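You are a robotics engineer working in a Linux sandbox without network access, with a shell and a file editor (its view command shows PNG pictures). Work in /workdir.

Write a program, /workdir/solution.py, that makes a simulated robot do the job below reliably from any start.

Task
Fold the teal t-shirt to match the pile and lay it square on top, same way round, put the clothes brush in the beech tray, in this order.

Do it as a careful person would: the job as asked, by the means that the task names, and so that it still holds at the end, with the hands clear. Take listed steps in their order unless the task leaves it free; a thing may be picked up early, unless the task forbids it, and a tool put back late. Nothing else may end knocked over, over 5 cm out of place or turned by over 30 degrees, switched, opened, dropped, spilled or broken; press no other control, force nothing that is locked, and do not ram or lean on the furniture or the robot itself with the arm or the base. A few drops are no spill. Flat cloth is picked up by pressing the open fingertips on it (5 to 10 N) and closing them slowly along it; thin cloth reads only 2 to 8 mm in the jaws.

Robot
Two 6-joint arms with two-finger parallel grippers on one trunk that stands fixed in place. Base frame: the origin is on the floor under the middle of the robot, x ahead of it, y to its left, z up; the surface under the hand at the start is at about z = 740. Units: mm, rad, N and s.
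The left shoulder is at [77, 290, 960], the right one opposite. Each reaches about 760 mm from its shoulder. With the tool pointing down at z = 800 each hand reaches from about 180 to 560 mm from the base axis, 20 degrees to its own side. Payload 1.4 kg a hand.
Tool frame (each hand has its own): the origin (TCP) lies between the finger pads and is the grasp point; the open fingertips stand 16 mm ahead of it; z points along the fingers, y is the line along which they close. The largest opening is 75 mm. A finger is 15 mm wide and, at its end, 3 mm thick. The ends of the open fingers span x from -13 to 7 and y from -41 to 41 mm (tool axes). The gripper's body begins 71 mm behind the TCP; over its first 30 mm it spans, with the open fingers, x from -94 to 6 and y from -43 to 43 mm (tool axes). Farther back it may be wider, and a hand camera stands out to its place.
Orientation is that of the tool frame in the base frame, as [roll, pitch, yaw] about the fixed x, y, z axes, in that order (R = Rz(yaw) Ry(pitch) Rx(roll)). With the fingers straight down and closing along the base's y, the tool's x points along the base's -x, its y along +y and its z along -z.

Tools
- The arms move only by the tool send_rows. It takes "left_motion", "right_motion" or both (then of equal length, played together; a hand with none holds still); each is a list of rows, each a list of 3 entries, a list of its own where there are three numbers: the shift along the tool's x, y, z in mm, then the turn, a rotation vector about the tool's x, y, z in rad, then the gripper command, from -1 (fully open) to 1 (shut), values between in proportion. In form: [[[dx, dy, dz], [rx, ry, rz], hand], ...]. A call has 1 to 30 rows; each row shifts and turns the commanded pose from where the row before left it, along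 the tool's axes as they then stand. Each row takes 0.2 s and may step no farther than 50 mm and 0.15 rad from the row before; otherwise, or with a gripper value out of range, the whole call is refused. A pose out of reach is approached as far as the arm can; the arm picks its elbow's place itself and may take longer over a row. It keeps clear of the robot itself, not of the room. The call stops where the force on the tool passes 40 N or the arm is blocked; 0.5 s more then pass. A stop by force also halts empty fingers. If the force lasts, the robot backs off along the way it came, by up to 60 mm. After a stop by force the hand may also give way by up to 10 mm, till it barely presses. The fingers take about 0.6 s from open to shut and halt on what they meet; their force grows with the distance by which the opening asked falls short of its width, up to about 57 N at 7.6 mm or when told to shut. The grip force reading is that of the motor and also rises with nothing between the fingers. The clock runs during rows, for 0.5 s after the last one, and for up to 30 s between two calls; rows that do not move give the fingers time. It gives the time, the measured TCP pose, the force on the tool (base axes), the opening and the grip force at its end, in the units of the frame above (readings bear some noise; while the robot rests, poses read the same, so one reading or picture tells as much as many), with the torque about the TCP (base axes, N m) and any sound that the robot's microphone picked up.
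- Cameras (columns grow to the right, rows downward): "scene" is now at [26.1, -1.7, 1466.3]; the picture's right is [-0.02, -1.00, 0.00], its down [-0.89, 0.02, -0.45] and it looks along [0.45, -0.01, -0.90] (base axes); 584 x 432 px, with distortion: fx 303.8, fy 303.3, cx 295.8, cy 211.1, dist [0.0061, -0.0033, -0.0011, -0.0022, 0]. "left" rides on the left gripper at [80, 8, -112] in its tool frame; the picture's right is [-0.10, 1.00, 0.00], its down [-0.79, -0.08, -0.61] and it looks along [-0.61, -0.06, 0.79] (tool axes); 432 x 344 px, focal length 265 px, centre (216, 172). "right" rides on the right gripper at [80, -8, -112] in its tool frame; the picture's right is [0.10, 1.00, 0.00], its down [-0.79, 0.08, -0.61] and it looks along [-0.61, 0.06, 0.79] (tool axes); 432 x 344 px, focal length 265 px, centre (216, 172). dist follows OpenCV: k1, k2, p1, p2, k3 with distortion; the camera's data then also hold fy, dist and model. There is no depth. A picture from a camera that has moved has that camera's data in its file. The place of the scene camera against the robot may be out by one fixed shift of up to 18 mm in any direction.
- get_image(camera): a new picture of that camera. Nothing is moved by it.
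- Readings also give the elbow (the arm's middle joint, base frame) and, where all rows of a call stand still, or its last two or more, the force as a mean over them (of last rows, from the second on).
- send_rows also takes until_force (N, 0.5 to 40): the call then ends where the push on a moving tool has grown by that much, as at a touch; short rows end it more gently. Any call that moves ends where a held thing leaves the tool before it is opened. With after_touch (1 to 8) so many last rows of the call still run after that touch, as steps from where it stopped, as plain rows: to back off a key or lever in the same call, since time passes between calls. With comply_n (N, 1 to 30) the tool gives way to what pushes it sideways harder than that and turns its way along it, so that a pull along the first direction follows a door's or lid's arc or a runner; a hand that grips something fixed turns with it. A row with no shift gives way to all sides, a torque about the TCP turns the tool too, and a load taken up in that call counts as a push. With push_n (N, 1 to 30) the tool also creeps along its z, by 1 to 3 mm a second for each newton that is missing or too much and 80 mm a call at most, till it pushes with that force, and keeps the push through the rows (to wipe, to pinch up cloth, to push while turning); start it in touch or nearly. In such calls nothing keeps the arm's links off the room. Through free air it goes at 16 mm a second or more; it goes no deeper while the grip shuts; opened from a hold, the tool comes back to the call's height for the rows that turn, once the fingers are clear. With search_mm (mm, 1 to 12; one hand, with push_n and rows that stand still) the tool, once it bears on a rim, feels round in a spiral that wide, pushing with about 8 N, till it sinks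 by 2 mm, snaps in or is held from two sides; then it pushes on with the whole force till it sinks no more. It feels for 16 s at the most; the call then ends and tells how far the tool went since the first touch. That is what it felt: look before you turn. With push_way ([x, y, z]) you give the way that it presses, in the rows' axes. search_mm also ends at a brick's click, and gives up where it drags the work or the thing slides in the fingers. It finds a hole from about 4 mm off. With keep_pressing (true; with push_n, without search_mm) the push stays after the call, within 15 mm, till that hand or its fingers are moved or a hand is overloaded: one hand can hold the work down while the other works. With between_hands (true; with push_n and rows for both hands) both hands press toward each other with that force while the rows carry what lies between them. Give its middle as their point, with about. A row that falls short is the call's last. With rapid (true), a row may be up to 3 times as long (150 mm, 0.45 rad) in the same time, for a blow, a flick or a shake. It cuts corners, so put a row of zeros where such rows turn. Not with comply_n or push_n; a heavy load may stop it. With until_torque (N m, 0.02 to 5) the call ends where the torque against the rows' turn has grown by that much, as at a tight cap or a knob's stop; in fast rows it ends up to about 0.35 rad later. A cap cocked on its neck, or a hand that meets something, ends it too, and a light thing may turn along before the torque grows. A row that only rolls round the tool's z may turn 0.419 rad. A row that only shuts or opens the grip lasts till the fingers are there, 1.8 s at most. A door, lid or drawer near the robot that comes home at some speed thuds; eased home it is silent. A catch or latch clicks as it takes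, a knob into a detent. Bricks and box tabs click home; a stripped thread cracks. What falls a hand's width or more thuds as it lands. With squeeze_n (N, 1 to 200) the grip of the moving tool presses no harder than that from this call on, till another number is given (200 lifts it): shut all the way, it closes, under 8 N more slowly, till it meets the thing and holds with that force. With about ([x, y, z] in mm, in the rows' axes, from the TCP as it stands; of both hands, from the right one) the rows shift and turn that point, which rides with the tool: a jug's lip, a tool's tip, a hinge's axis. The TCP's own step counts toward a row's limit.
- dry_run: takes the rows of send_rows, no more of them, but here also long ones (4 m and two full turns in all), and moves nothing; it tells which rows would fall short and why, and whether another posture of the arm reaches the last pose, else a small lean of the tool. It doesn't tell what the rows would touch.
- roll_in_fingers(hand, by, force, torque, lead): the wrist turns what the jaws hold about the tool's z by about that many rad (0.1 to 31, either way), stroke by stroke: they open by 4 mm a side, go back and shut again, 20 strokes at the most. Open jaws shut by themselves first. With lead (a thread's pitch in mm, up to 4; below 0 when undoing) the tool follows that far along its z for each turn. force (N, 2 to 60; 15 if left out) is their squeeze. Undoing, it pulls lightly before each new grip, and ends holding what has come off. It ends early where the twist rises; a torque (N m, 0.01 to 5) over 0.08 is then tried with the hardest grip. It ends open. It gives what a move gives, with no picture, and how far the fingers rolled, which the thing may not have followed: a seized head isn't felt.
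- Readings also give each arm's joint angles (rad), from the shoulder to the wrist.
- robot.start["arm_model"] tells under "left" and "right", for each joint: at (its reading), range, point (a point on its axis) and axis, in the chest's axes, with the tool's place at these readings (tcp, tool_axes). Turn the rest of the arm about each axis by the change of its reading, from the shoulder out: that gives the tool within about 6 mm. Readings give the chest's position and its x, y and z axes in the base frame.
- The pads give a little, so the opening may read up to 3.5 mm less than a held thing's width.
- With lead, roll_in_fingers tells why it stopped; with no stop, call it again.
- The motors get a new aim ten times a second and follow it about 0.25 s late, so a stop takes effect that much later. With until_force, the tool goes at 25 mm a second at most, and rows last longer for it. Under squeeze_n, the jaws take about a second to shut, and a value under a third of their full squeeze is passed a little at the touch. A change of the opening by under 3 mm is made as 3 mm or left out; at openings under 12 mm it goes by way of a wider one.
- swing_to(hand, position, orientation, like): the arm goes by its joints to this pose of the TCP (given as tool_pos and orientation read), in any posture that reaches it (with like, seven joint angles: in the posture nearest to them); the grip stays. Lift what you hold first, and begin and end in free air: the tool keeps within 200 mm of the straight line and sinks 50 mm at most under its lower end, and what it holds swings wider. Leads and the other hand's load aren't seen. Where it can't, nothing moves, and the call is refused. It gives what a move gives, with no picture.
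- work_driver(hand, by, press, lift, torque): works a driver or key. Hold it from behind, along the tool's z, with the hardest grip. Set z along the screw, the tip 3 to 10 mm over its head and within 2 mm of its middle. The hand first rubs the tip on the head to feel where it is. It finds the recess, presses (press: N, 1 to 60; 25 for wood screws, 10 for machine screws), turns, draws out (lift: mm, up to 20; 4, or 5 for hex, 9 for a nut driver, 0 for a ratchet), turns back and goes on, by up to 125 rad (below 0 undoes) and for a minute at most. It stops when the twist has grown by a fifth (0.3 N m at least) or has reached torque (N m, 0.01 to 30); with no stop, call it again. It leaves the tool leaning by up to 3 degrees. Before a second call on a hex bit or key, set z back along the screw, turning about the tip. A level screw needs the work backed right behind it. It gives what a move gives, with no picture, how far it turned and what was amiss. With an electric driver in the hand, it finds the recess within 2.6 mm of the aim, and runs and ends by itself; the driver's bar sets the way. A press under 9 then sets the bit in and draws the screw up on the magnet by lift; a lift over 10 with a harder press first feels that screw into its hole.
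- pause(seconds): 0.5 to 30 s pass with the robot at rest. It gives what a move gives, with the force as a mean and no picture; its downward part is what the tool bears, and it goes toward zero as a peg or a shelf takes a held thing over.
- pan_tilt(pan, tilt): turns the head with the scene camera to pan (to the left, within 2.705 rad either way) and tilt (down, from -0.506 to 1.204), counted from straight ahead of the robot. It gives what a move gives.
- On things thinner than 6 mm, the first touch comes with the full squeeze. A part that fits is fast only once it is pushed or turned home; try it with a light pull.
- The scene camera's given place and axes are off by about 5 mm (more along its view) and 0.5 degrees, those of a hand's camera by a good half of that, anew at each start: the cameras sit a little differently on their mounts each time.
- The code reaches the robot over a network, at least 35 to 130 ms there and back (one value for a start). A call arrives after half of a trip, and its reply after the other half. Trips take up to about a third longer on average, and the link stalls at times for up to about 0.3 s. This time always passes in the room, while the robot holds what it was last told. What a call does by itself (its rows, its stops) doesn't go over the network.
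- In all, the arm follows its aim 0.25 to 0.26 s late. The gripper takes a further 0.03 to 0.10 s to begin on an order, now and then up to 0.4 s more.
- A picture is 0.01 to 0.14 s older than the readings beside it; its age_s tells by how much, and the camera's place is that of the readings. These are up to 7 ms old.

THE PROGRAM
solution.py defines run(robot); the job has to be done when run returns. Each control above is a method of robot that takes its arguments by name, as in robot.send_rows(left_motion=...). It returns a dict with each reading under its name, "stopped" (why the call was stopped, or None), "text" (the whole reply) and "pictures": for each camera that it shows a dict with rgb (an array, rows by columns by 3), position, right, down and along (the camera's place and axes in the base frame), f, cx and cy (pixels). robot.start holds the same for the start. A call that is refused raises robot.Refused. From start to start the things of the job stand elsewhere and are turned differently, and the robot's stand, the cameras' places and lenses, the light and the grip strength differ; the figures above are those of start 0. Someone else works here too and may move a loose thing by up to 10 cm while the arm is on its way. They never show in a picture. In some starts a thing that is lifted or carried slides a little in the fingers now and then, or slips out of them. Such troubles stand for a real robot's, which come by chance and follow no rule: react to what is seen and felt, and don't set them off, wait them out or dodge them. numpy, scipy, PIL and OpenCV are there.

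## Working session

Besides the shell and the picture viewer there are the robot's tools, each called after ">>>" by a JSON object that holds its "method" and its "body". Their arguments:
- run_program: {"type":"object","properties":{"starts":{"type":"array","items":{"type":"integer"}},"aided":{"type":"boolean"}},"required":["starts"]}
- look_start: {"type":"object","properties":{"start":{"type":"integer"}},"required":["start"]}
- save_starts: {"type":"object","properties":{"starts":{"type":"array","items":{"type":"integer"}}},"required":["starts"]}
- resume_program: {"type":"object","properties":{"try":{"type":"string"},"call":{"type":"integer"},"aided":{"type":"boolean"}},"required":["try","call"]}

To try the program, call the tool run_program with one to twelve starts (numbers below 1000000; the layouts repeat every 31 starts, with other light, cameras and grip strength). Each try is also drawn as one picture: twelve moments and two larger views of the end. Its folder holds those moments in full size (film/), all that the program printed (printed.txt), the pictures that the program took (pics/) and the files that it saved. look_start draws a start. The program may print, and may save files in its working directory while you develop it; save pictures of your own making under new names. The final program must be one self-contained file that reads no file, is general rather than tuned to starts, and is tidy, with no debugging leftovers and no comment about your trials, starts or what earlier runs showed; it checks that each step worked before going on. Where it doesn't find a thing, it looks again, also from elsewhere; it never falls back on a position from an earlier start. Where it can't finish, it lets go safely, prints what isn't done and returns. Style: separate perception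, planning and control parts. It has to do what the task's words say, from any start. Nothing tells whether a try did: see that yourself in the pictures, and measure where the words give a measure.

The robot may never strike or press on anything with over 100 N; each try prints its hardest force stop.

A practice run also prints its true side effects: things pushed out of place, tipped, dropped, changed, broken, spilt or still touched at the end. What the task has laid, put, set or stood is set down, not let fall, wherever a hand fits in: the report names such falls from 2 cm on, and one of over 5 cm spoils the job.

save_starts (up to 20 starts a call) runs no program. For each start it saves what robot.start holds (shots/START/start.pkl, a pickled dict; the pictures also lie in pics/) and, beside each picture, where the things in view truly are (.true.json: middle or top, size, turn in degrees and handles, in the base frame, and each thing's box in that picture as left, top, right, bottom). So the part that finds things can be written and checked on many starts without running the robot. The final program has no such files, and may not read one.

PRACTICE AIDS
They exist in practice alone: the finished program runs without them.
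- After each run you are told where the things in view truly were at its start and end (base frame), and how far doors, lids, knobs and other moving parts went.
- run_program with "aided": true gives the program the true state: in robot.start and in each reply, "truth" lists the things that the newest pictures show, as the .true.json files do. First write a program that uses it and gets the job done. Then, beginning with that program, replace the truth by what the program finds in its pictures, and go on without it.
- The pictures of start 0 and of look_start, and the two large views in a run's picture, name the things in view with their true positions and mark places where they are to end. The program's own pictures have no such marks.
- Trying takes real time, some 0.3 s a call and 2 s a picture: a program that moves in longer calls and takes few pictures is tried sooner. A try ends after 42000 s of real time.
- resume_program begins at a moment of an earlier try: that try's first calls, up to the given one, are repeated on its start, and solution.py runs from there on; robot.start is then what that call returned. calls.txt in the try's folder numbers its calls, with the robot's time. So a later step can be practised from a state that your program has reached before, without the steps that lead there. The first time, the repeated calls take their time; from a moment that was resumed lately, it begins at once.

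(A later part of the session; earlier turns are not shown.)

```bash
cd /workdir && ls && wc -l src/*.py && cat mk.sh && cat src/a_head.py && cat dev/log.py
```

```text
__pycache__
dev
mk.sh
pics
runs
shots
solution.py
src
start0
tools
v
  104 src/a_head.py
  397 src/b_see.py
  151 src/c_kin.py
  320 src/d_plan.py
  194 src/e_ctl.py
  308 src/f_job.py
 1474 total
cd /workdir; cat src/[a-y]_*.py dev/log.py "$@" > solution.py; python3 -m py_compile solution.py; date
"""Folds the teal t-shirt, lays it on the pile, then puts the clothes brush in the tray.

Lengths are in mm and angles in degrees, in the robot's base frame, unless a name says otherwise.
"""
import math
from dataclasses import dataclass, field, replace
from functools import reduce

import cv2
import numpy as np
from scipy.interpolate import PchipInterpolator
from scipy.ndimage import gaussian_filter1d, map_coordinates
from scipy.optimize import least_squares
from scipy.spatial import ConvexHull
from scipy.spatial.transform import Rotation

HANDS = ("left", "right")
SIDE = {"left": 1.0, "right": -1.0}
UP = np.array([0.0, 0.0, 1.0])
FULL_OPENING = 75.0
TABLE_Z = 740.0
CLOTH_Z = TABLE_Z + 3
PLATE_CORNER = np.array([152.7, 401.0, 910.0])  # the plate that carries the arms: x, |y|, z
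PLATE_REAR = -71.5
PILE_TOP = TABLE_Z + 38
TRAY_FLOOR = 5.0  # height over the table


class Trouble(Exception):
    """A step has not worked."""


def norm(v):
    return float(np.linalg.norm(v))


def unit(v):
    return np.asarray(v, float) / max(norm(v), 1e-9)


def way(angle):
    """The level unit vector of a heading."""
    return np.array([math.cos(math.radians(angle)), math.sin(math.radians(angle))])


def heading(v):
    return math.degrees(math.atan2(v[1], v[0]))


def wrap(angle, period=360.0):
    return (angle + period / 2) % period - period / 2


def at(xy, z):
    return np.array([xy[0], xy[1], z], float)


def turn(rotvec):
    return cv2.Rodrigues(np.asarray(rotvec, float))[0]


def rotvec_of(axes):
    return Rotation.from_matrix(axes).as_rotvec()


def tempered(misfits):
    """Misfits for a least-squares fit that pays little heed to the large ones."""
    return np.sign(misfits) * np.sqrt(np.log1p(misfits ** 2))


@dataclass
class Box:
    """A thing on the table. Its own axes run along its heading (on clothes, toward the collar) and to the left of it."""
    middle: np.ndarray
    heading: float
    size: tuple

    def at(self, middle, heading):
        return Box(np.array(middle, float), float(heading), self.size)

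    def toward(self, other, share):
        return self.at(self.middle + share * (other.middle - self.middle), self.heading + share * wrap(other.heading - self.heading))

    def axes(self):
        return np.array([way(self.heading), way(self.heading + 90)])

    def point(self, ahead, left):
        return self.middle + np.array([ahead, left]) @ self.axes()

    def local(self, points):
        return (points - self.middle) @ self.axes().T

    def corners(self, margin=0.0):
        a, b = np.array(self.size) / 2 + margin
        return np.array([self.point(a, b), self.point(-a, b), self.point(-a, -b), self.point(a, -b)])

    def rim(self, margin=0.0):
        corners = self.corners(margin)
        return np.linspace(corners, np.roll(corners, 1, axis=0), 12).reshape(-1, 2)

    def distance(self, points):
        """How far points lie outside the box; below zero inside it."""
        out = np.abs(self.local(points)) - np.array(self.size) / 2
        return np.linalg.norm(np.maximum(out, 0), axis=-1) + np.minimum(out.max(-1), 0)


import time, builtins, os, pickle, traceback
_LOG = open("log.txt", "w") if os.getcwd() != "/workdir" else None
_T0 = time.time()
_N = [0]
DATA = []


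def log(*a):
    builtins.print(*a, file=_LOG, flush=True)


def _where():
    return ">".join(f.name for f in traceback.extract_stack() if f.name in dir(Job) + ["park", "pinch", "let_go", "calibrate", "slide", "set_down", "feel_table", "lower"] and f.name not in ("work", "__init__"))


def _b(b):
    return f"Box(np.array([{b.middle[0]:.0f}., {b.middle[1]:.0f}]), {b.heading:.1f}, ({b.size[0]:.0f}, {b.size[1]:.0f}))" if isinstance(b, Box) else type(b).__name__


def _send(self, poses, old=Hands.send, **k):
    ok = old(self, poses, **k)
    _N[0] += 1
    L = self.reply
    log(f"#{_N[0]} {_where()} t={L['time_s']} wall={time.time()-_T0:.0f}", L['stopped'] or "")
    for h in poses[0]:
        p, R = self.pose(h)
        log(f"    {h[0]} tip={p.round()} err={np.round(p-self.aim[h][0])} rot={np.degrees(norm(rotvec_of(R @ self.aim[h][1].T))):.0f} z={R[:,2].round(2)} y={R[:,1].round(2)} F={np.round(L[h+'_ft_force'])} op={L[h+'_opening']} gf={L[h+'_grasp_force']:.0f}")
    extra = [l for l in L["text"].split("\n") if not l.startswith(("time_s", "left_", "right_", "left joints", "right joints", "chest", "head", "stops so far"))]
    if extra and _LOG:
        log("   TEXT", extra)
    return ok


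def _leg(self, start, stop, old=Hands.leg):
    out = old(self, start, stop)
    self.strain = max(Arm(h, at(self.aim[h][0], max(self.aim[h][0][2], stop.floor)), self.aim[h][1]).strain(stop.floor).max() for h in stop.tips)
    off = {h: round(np.degrees(norm(rotvec_of(stop.axes[h].T @ self.aim[h][1])))) for h in stop.axes if h in stop.tips and stop.floor == 745 and stop.tips[h][2] < 755}
    if self.strain > 0.03 or max(off.values(), default=0) > 6:
        log("   !! strain", _where(), round(self.strain, 2), off, {h: np.round(p).tolist() for h, p in stop.tips.items()})
    return out


def _picture(self, camera):
    r = self.robot.get_image(camera=camera)
    _N[0] += 1
    T = r.get("truth", [])
    T = T if isinstance(T, list) else T.get("things", [])
    log(f"#{_N[0]} pic {camera} {_where()}")
    for t in T if camera == "scene" else []:
        if t["name"].startswith("folded") or t["name"] == "clothes brush":
            log("   truth", t["name"][:7], t["centre"], t["yaw"] + 90)
    DATA.append(dict(n=_N[0], cam=camera, tag=_where(), truth=T, fix=self.fix, pic=r["pictures"][camera], poses={h: self.hands.reading(h) for h in HANDS}, op={h: self.hands.opening(h) for h in HANDS}, cal={h: (c.mount, c.sizes) for h, c in self.hands.calibration.items()}))
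    if _LOG:
        pickle.dump(DATA, open("data.pkl", "wb"))
    return r["pictures"][camera]


def _find(self, name, finder, fresh=True, old=Eyes.find):
    out = old(self, name, finder, fresh)
    log("   SEEN", name, _b(out))
    return out


def _spy(name):
    old = globals()[name]

    def new(*a, **k):
        out = old(*a, **k)
        log("   NOTE", name, _b(out) if isinstance(out, Box) or out is None else np.round(out).tolist())
        return out
    globals()[name] = new


for _n in ("plan_strip", "plan_brush_rest", "measure_strip", "plan_arcs", "find_brush", "follow_tray"):
    _spy(_n)
Hands.send, Hands.leg, Eyes.picture, Eyes.find = _send, _leg, _picture, _find


def _learn(self, *a, old=Calibration.learn):
    ok = old(self, *a)
    p = a[0][-1].arm
    log("   NOTE cal", self.hand, np.round(self.true_pose(p.tip, p.axes)[0] - p.tip), np.round(np.degrees((self.sizes @ p.flaws())[3:])), np.round(self.mount[:3]), ok)
    return ok


Calibration.learn = _learn
_EYES = []


def _eyes(self, *a, old=Eyes.__init__):
    old(self, *a)
    _EYES.append(self)


def _pinch(self, places, *a, old=Hands.pinch, **k):
    old(self, places, *a, **k)
    for h in places:
        log("   PINCH", h, places[h].round(), self.opening(h))
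        _EYES[-1].picture(h)


Eyes.__init__, Hands.pinch = _eyes, _pinch
```

```bash
cd /workdir && cat src/b_see.py
```

```text
# ---------------------------------------------------------------------------------------------
# Perception
# ---------------------------------------------------------------------------------------------

OUTLINE_SHORTFALL = 1.5  # by which the cloth's outline in a scene picture lies inside its edge


class Camera:
    """The place, axes and lens with which a picture was taken."""

    def __init__(self, picture, fix=np.zeros(6)):
        self.rgb = np.array(picture["rgb"], np.float32)
        self.eye = np.array(picture["position"], float) + fix[:3]
        self.axes = turn(fix[3:]) @ np.array([picture["right"], picture["down"], picture["along"]], float).T
        self.focal = np.array([picture["f"], picture.get("fy", picture["f"])])
        self.centre = np.array([picture["cx"], picture["cy"]])
        self.dist = picture.get("dist", [0.0] * 5)

    def pixels(self, points):
        local = (points - self.eye) @ self.axes
        x, y = (np.clip(local[..., i] / np.maximum(local[..., 2], 1.0), -2, 2) for i in (0, 1))
        k1, k2, p1, p2, k3 = self.dist
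        r = x * x + y * y
        swell = 1 + r * (k1 + r * (k2 + r * k3))
        bent = [x * swell + 2 * p1 * x * y + p2 * (r + 2 * x * x), y * swell + 2 * p2 * x * y + p1 * (r + 2 * y * y)]
        return np.stack(bent, -1) * self.focal + self.centre

    def colours(self, points):
        """The colours seen toward a two-dimensional array of points; NaN outside the picture."""
        return cv2.remap(self.rgb, self.pixels(points).astype(np.float32), None, cv2.INTER_LINEAR, borderValue=(math.nan,) * 3)

    def rays(self, pixels):
        """Directions toward pixels, for a lens without distortion."""
        return np.column_stack([(pixels - self.centre) / self.focal, np.ones(len(pixels))]) @ self.axes.T


def plate_edge(picture):
    """Rays from the scene camera to the rim of the robot's dark plate, each with the rim's true place and outward direction."""
    camera = Camera(picture)
    front, side, top = PLATE_CORNER
    rim = [(x, y, s, 0) for y in np.arange(40 - side, side - 39, 12) for x, s in ((front, 1), (PLATE_REAR, -1))]
    rim += [(x, s * side, 0, s) for x in np.arange(PLATE_REAR + 12, front - 11, 4) for s in (-1, 1)]
    points, outward = np.array([at(r[:2], top) for r in rim]), np.array([at(r[2:], 0) for r in rim])
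    steps = np.arange(-40, 40.1, 0.25)
    grey = camera.colours(points[:, None] + steps[:, None] * outward[:, None]).mean(2)
    blur = lambda width, order: np.nan_to_num(gaussian_filter1d(grey, width, order=order, mode="nearest"))
    rise, rows = blur(4, 1), np.arange(len(grey))
    peak = (rise / (blur(12, 0) + 10)).argmax(1)
    peak = np.where(np.abs(np.arange(len(steps)) - peak[:, None]) < 10, rise, 0).argmax(1)
    deep, inner, outer = (np.nan_to_num(grey[rows, np.clip(peak + d, 0, len(steps) - 1)]) for d in (-40, -14, 14))
    good = (outer > 1.2 * inner + 4) & (inner < 1.8 * np.nanmedian(grey[:, :40]))
    good &= (np.abs(inner - deep) < 0.25 * (outer - inner)) & (np.abs(steps[peak]) < 35)
    return (points + steps[peak, None] * outward - camera.eye)[good], points[good], outward[good]


def aim_scene_camera(pictures):
    """The shift and turn of the scene camera that bring the robot's plate to where its pictures show it."""
    rays, points, outward = (np.vstack(part) for part in zip(*map(plate_edge, pictures)))
    doubt = np.array([9.0, 9.0, 6.0, 0.005, 0.005, 0.005])

    def misfit(fix, slack):
        eye, turned = np.array(pictures[0]["position"]) + fix[:3], rays @ turn(fix[3:]).T
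        gaps = ((eye + turned * (PLATE_CORNER[2] - eye[2]) / turned[:, 2:] - points) * outward).sum(1) / slack
        return np.concatenate([0.7 * tempered(gaps), fix / doubt])

    fix = np.zeros(6)
    for slack in (12.0, 5.0, 2.0, 1.0):
        fix = least_squares(misfit, fix, x_scale=doubt, args=(slack,)).x
    return fix


class View:
    """A picture redrawn as a part of the table seen from straight above, with masks of what lies there."""

    def __init__(self, camera, low=(120.0, -720.0), high=(900.0, 760.0), step=1.5):
        self.eye, self.low, self.step = camera.eye, np.array(low, float), step
        y, x = np.mgrid[low[1]:high[1]:step, low[0]:high[0]:step]
        self.grid = np.stack([x, y], -1)
        rgb = camera.colours(np.stack([x, y, np.full_like(x, CLOTH_Z)], -1))
        self.seen = np.isfinite(rgb[..., 0])
        if self.eye[0] < PLATE_CORNER[0] and self.eye[2] > PLATE_CORNER[2] + 100:
            over = self.lifted(self.grid, PLATE_CORNER[2])
            self.seen &= (over[..., 0] > PLATE_CORNER[0] + 2) | (np.abs(over[..., 1]) > PLATE_CORNER[1] + 2)
        rgb = cv2.GaussianBlur(np.nan_to_num(rgb, nan=100.0), (0, 0), 1.0) + 6
        greyish = self.seen & (rgb.min(2) > 0.75 * rgb.max(2)) & (rgb.max(2) < 235)
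        if greyish.any():
            cast = np.median(rgb[greyish], axis=0)
            rgb = rgb * cast.mean() / cast
        red, green, blue = np.moveaxis(rgb, -1, 0)
        self.brightness = rgb.mean(2)
        self.vivid = 1 - rgb.min(2) / rgb.max(2)
        self.redness = (red - green) / np.maximum(red - blue, 1)
        self.teal = self.seen & (green > 1.45 * red) & (blue > 0.76 * green) & (blue < 1.3 * green)
        self.warm = self.seen & (red > 1.3 * blue) & (red > green) & (green > blue)

    def lifted(self, points, z):
        """Where things that seem to lie at these places of the table are, if they are at height z."""
        return self.eye[:2] + (points - self.eye[:2]) * (self.eye[2] - z) / (self.eye[2] - CLOTH_Z)

    def dropped(self, points, z):
        """Where on the table points at height z seem to lie."""
        return self.eye[:2] + (points - self.eye[:2]) * (self.eye[2] - CLOTH_Z) / (self.eye[2] - z)

    def sample(self, layer, points):
        cells = np.round((np.asarray(points) - self.low) / self.step).astype(int)
        return layer[np.clip(cells[..., 1], 0, layer.shape[0] - 1), np.clip(cells[..., 0], 0, layer.shape[1] - 1)]

    def outlines(self, mask, least_area, neck=6.0):
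        """The outlines of a mask's patches, largest first, with links narrower than neck cut."""
        size = 2 * round(neck / self.step / 2) + 1
        mask = cv2.morphologyEx(mask.astype(np.uint8), cv2.MORPH_CLOSE, np.ones((3, 3), np.uint8))
        cv2.drawContours(mask, cv2.findContours(mask, cv2.RETR_EXTERNAL, cv2.CHAIN_APPROX_NONE)[0], -1, 1, cv2.FILLED)
        mask = cv2.morphologyEx(mask, cv2.MORPH_OPEN, cv2.getStructuringElement(cv2.MORPH_ELLIPSE, (size, size)))
        found = [self.low + self.step * c[:, 0] for c in cv2.findContours(mask, cv2.RETR_EXTERNAL, cv2.CHAIN_APPROX_NONE)[0]]
        return sorted((o for o in found if area(o) > least_area), key=area, reverse=True)

    def true_edge(self, outline):
        """The part of an outline that is not merely the edge of what the camera sees."""
        inner = cv2.erode(self.seen.astype(np.uint8), np.ones((7, 7), np.uint8), borderValue=0)
        return outline[self.sample(inner, outline) > 0]


def area(outline):
    return cv2.contourArea(outline.astype(np.float32))


def bounding_box(outline):
    """The smallest box round an outline, headed along its longer side."""
    middle, (a, b), angle = cv2.minAreaRect(outline.astype(np.float32))
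    return Box(np.array(middle), wrap(angle + 90 * (b > a), 180), (max(a, b), min(a, b)))


def beyond(points, corners):
    """How far each point lies outside the convex hull of the corners; below zero inside it."""
    planes = ConvexHull(corners).equations
    return (points @ planes[:, :2].T + planes[:, 2]).max(-1)


@dataclass
class Shape:
    """A rigid thing's size, and the corners and heights that make its silhouette."""
    size: tuple
    heights: tuple
    corners: tuple = None

    def silhouette(self, view, middle, heading):
        box = Box(middle, heading, self.size)
        corners = np.array([box.point(*c) for c in self.corners]) if self.corners else box.corners()
        return np.vstack([view.dropped(corners, TABLE_Z + z) for z in self.heights])

    def fit(self, view, outline, guess):
        """Moves the silhouette from a guess onto an outline. Also gives the share of it that the outline bears out."""
        points = view.true_edge(outline)[::2]
        pose = np.array([*guess.middle, guess.heading])

        def gaps(pose, points):
            return beyond(points, self.silhouette(view, pose[:2], pose[2]))

        for slack in (15.0, 6.0, 3.0):
            near = points[np.abs(gaps(pose, points)) < 4 * slack]
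            if len(near) > 12:
                pose = least_squares(lambda p: np.append(gaps(p, near), (p[:2] - guess.middle) / 4), pose, loss="cauchy", f_scale=slack).x
        borne = (np.abs(gaps(pose, points)) < 9).sum() * 2.2 * view.step
        return Box(pose[:2], pose[2], self.size), borne / ConvexHull(self.silhouette(view, pose[:2], pose[2])).area

    def fits(self, view, outlines, weight=1.0):
        """The thing's place on each outline that suits it, with a score."""
        for outline in outlines:
            box = bounding_box(view.lifted(outline, TABLE_Z + np.mean(self.heights)))
            if 0.6 < box.size[0] / self.size[0] < 1.45 and box.size[1] < self.size[1] + 80:
                box, share = self.fit(view, outline, box)
                if share > 0.5:
                    yield box, weight * min(share, 1.0)


def best(fits):
    """The place with the highest score, or None."""
    return max(fits, key=lambda fit: fit[1], default=(None, 0))[0]


PILE = Shape((234.0, 204.0), (20, 30), ((118, 103), (-113, 95), (-116, -105), (108, -110)))
TOPPED_PILE = Shape((240.0, 212.0), (20, 48))
TRAY = Shape((191.0, 102.0), (11, 29))
BRUSH = Shape((118.0, 43.0), (22, 39))
TIPPED_BRUSH = Shape((118.0, 43.0), (6, 40), ((59, 9), (-59, 9), (-59, -9), (59, -9)))


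def find_tray(view):
    outlines = [o for o in view.outlines(view.warm, 9000) if area(o) < 32000]
    return best(TRAY.fits(view, outlines))


def follow_tray(view, guess):
    """The tray near a guess, of which the view may show only parts, or None."""
    outlines = view.outlines(view.warm & (guess.distance(view.grid) < 60), 150)
    if not outlines:
        return None
    tray = TRAY.fit(view, np.vstack(outlines), guess)[0]
    gaps = beyond(view.grid, TRAY.silhouette(view, tray.middle, tray.heading))
    agreeing = (view.warm & (gaps < 6)).sum()
    disagreeing = (view.seen & ~view.warm & (gaps < -8)).sum() + (view.warm & (gaps > 6) & (gaps < 60)).sum()
    return tray if agreeing > 4 * disagreeing and norm(tray.middle - guess.middle) < 35 else None


def find_brush(view):
    """The brush, by the wood of its back, which is redder than that of the tray."""
    surely, likely = (view.outlines(view.warm & (view.redness > least) & (view.redness < 0.8), 1200, 12) for least in (0.565, 0.51))
    return best([*BRUSH.fits(view, surely), *BRUSH.fits(view, likely, 0.88), *TIPPED_BRUSH.fits(view, surely + likely, 0.8)])


def print_place(view, outline):
    """The middle of the pale print within a garment's outline, or None."""
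    inside = cv2.fillPoly(np.zeros(view.seen.shape, np.uint8), [((outline - view.low) / view.step).astype(np.int32)], 1)
    patches = view.outlines((inside > 0) & view.seen & ~view.teal, 800, 12)
    return patches[0].mean(0) if patches else None


def find_pile(view):
    """The pile of folded shirts, headed away from the print on its top."""
    for outline in view.outlines(view.teal, 25000, 20)[::-1]:
        box = bounding_box(view.lifted(outline, PILE_TOP))
        if box.size[0] < 300:
            mark = print_place(view, outline)
            collar = 0.0 if mark is None else heading(box.middle - view.lifted(mark, PILE_TOP))
            return follow_pile(view, [box.at(box.middle, collar + wrap(box.heading - collar, 90))])
    return None


def follow_pile(view, guesses, shape=PILE, strip=None):
    """The pile near one of the guesses, apart from the strip if one lies there, or None."""
    outlines = view.outlines(view.teal & (strip is None or strip.distance(view.grid) > 6), 15000, 8)
    fits = []
    for guess in guesses if outlines else []:
        outline = max(outlines, key=lambda o: cv2.pointPolygonTest(o.astype(np.float32), guess.middle.tolist(), True))
        fits += [shape.fit(view, outline, guess.at(guess.middle, guess.heading + t)) for t in (0, -15, 15)]
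    return best((replace(box, size=PILE.size), share) for box, share in fits if share > 0.35)


def find_shirt(view, pile):
    """The outline of the loose shirt, counterclockwise, or None."""
    off_pile = beyond(view.grid, PILE.silhouette(view, pile.middle, pile.heading)) > 8
    outlines = view.outlines(view.teal & off_pile, 30000, 8)
    if not outlines:
        return None
    return outlines[0] if cv2.contourArea(outlines[0].astype(np.float32), True) > 0 else outlines[0][::-1]


def edge_point(outline, corner_heading, distance):
    """A point of an outline and the inward heading there, a distance on (counterclockwise) from its outermost corner."""
    path = np.roll(outline, -int(np.argmax(outline @ way(corner_heading))), axis=0)[::int(np.sign(distance))]
    reach = np.maximum.accumulate(np.linalg.norm(path - path[0], axis=1))
    before, point, after = (path[np.abs(reach - abs(distance) - d) < 8].mean(0) for d in (-45, 0, 10))
    return point, heading(after - before) + 90 * np.sign(distance)


def strip_edges(outline, strip, ahead):
    """How far to the left of a strip's axis its right and its left edge lie at a station."""
    local = strip.local(outline)
    across = local[np.abs(local[:, 0] - ahead) < 15, 1]
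    middle = (across.min() + across.max()) / 2
    return np.median(across[across <= middle]), np.median(across[across >= middle])


def measure_strip(outline, about):
    """The box along the middle line of the shirt with its sides folded under, headed roughly as given."""
    box = bounding_box(outline)
    box = box.at(box.middle, about + wrap(box.heading - about, 180))
    stations = np.linspace(-0.42, 0.36, 12) * box.size[0]
    edges = np.array([strip_edges(outline, box, s) for s in stations])
    slope, offset = np.polyfit(stations, edges.mean(1), 1)
    box = box.at(box.point(0, offset), box.heading + math.degrees(math.atan(slope)))
    ahead = box.local(outline)[:, 0]
    hem, collar = np.percentile(ahead, (4, 99))
    return Box(box.point((hem + collar) / 2, 0), box.heading, (collar - hem, float(np.diff(edges).max())))


def find_clutter(view, brush):
    """Points of the table on which something other than the clothes and the brush lies."""
    usual = cv2.medianBlur(np.clip(view.brightness, 0, 255).astype(np.uint8), 61)
    odd = view.seen & ((view.vivid > 0.35) | (view.brightness < 0.75 * usual))
    known = cv2.dilate(view.teal.astype(np.uint8), np.ones((25, 25), np.uint8)) > 0
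    known |= beyond(view.grid, np.vstack([BRUSH.silhouette(view, brush.middle, brush.heading), brush.corners()])) < 20
    return np.vstack([np.empty((0, 2)), *view.outlines(odd & ~known, 150, 9)])


def gap_field(outline, margin=300):
    """A function that tells how far points lie outside an outline; below zero inside it."""
    low = outline.min(0) - margin
    inside = cv2.fillPoly(np.zeros((np.ptp(outline, axis=0)[::-1] + 2 * margin).astype(int), np.uint8), [np.round(outline - low).astype(np.int32)], 1)
    gaps = cv2.GaussianBlur(cv2.distanceTransform(1 - inside, cv2.DIST_L2, 0) - cv2.distanceTransform(inside, cv2.DIST_L2, 0), (0, 0), 1.5)
    return lambda points: map_coordinates(gaps, (points - low).T[::-1], float, order=1, mode="nearest")


class Sight:
    """A hand camera's picture, with the arm's posture as it was read. Places are in tool axes, from the fingertips."""

    def __init__(self, picture, arm, opening):
        self.picture, self.arm, self.camera = picture, arm, Camera(picture)
        self.eye = (self.camera.eye - arm.tip) @ arm.axes
        self.finger_ends = np.array([[8.0, s * (opening / 2 + 1.5), 0.0] for s in (-1, 1)])

    def pixels(self, places):
        return np.round(self.camera.pixels(self.arm.tip + places @ self.arm.axes.T)).astype(np.int32)

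    def rays(self, pixels):
        return self.camera.rays(pixels) @ self.arm.axes

    def hidden(self, laden=False):
        """The part of the picture that the hand fills, and with laden the brush in it."""
        mask = np.zeros(self.camera.rgb.shape[:2], np.uint8)
        mask[int(0.68 * len(mask)):] = 1
        for end, side in zip(self.pixels(self.finger_ends), (-1, 1)):
            cv2.fillPoly(mask, [(end + np.array([(-14, -16), (16, -16), (125, 110), (-24, 110)]) * (side, 1)).astype(np.int32)], 1)
        if laden:
            cv2.fillPoly(mask, [self.pixels(np.array([(72, 25, -24), (72, -25, -24), (-72, -25, -24), (-72, 25, -24)]))], 1)
        return mask > 0

    def cloth_edge(self):
        """Rays to where teal ends."""
        red, green, _ = np.moveaxis(cv2.GaussianBlur(self.camera.rgb, (0, 0), 1.3) + 25, -1, 0)
        edge = cv2.Canny(np.clip(400 * (green - red) / green + 30, 0, 255).astype(np.uint8), 60, 110, L2gradient=True)
        return self.rays(np.argwhere((edge > 0) & ~self.hidden())[::4, ::-1])


def finger_rays(sights):
    """Rays to the ends of the two fingers, which stay in place through sights taken at one opening."""
    green = cv2.GaussianBlur(np.median([sight.camera.rgb[..., 1] for sight in sights], axis=0), (0, 0), 0.8)
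    ends = []
    for column, row in sights[0].pixels(sights[0].finger_ends) - 14:
        patch = green[row:row + 36, column:column + 29]
        _, parts = cv2.connectedComponents((patch < (np.percentile(patch, 10) + np.median(patch[:6])) / 2).astype(np.uint8))
        finger = np.argwhere(parts == np.bincount(parts[-8:].ravel(), minlength=2)[1:].argmax() + 1)
        ends.append(finger[:8].mean(0)[::-1] + (column, row - 1) if len(finger) else (column + 14, row + 14))
    return sights[0].rays(np.array(ends))


def strike(eye, rays, z):
    """Where rays from an eye meet the level z."""
    return (eye + rays * (z - eye[2]) / rays[:, 2:])[:, :2]


class Calibration:
    """How far a hand and its camera truly lie from where they are read."""

    MOUNT_DOUBT = np.array([2.0, 2.0, 3.0, 0.0035, 0.0035, 0.0035])

    def __init__(self, hand):
        self.hand = hand
        upright = [Arm(hand, at(arm_base(hand) + reach * way(0), TABLE_Z), tool_axes()) for reach in (240, 340, 440)]
        self.upright_shifts = np.array([arm.flaws()[:, :3] for arm in upright])  # here the readings are nearly true
        self.mount, self.sizes = np.zeros(6), np.zeros(len(upright[0].flaws()))

    def learn(self, sights, weights, outline):
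        """Finds the sizes of the arm's flaws with which the sights show the shirt on its known outline. Tells whether they then do."""
        gap, fingers = gap_field(outline), finger_rays(sights)
        edges = [(sight, sight.arm.flaws(), sight.cloth_edge()) for sight in sights]

        def gaps(mount, sizes):
            for sight, flaws, rays in edges:
                tip, axes = sight.arm.changed(sizes @ flaws)
                rays = rays @ (axes @ turn(mount[3:])).T
                yield gap(strike(tip + axes @ (sight.eye + mount[:3]), rays, CLOTH_Z + 1)) - OUTLINE_SHORTFALL

        def misfit(guess, slack):
            mount, sizes = guess[:6] * self.MOUNT_DOUBT, guess[6:]
            ends = strike(sights[0].eye + mount[:3], fingers @ turn(mount[3:]).T, 0) - sights[0].finger_ends[:, :2]
            parts = [guess, 4 * tempered(ends.ravel() / 2), ((sizes @ self.upright_shifts - (0, 0, 0.8)) / (7, 7, 1)).ravel()]
            for off, weight in zip(gaps(mount, sizes), weights):
                parts.append(8 * weight / math.sqrt(len(off) + 30) * off / np.hypot(off, slack))  # the edges of other things do not pull
            return np.concatenate(parts)

        guess = np.zeros(6 + len(self.sizes))
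        for slack in (26.0, 13.0, 7.0):
            guess = least_squares(misfit, guess, args=(slack,), ftol=1e-5, max_nfev=60).x
        self.mount, self.sizes = guess[:6] * self.MOUNT_DOUBT, guess[6:]
        return np.count_nonzero(np.abs(np.concatenate([*gaps(self.mount, self.sizes)])) < 5) > 0.33 * sum(len(rays) for *_, rays in edges)

    def true_pose(self, tip, axes):
        arm = Arm(self.hand, tip, axes)
        return arm.changed(self.sizes @ arm.flaws())

    def read_pose(self, tip, axes):
        """What is read when the hand truly has this pose."""
        wanted = Arm(self.hand, tip, axes)
        for _ in range(2):
            tip, axes = wanted.changed(-self.sizes @ Arm(self.hand, tip, axes).flaws())
        return tip, axes

    def camera(self, sight, laden):
        """The camera of a sight as it truly stood, blind where the hand is in its way."""
        tip, axes = self.true_pose(sight.arm.tip, sight.arm.axes)
        shift = tip + axes @ (sight.eye + self.mount[:3]) - sight.camera.eye
        camera = Camera(sight.picture, np.concatenate([shift, rotvec_of(axes @ turn(self.mount[3:]) @ sight.arm.axes.T)]))
        camera.rgb[sight.hidden(laden)] = math.nan
        return camera
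```

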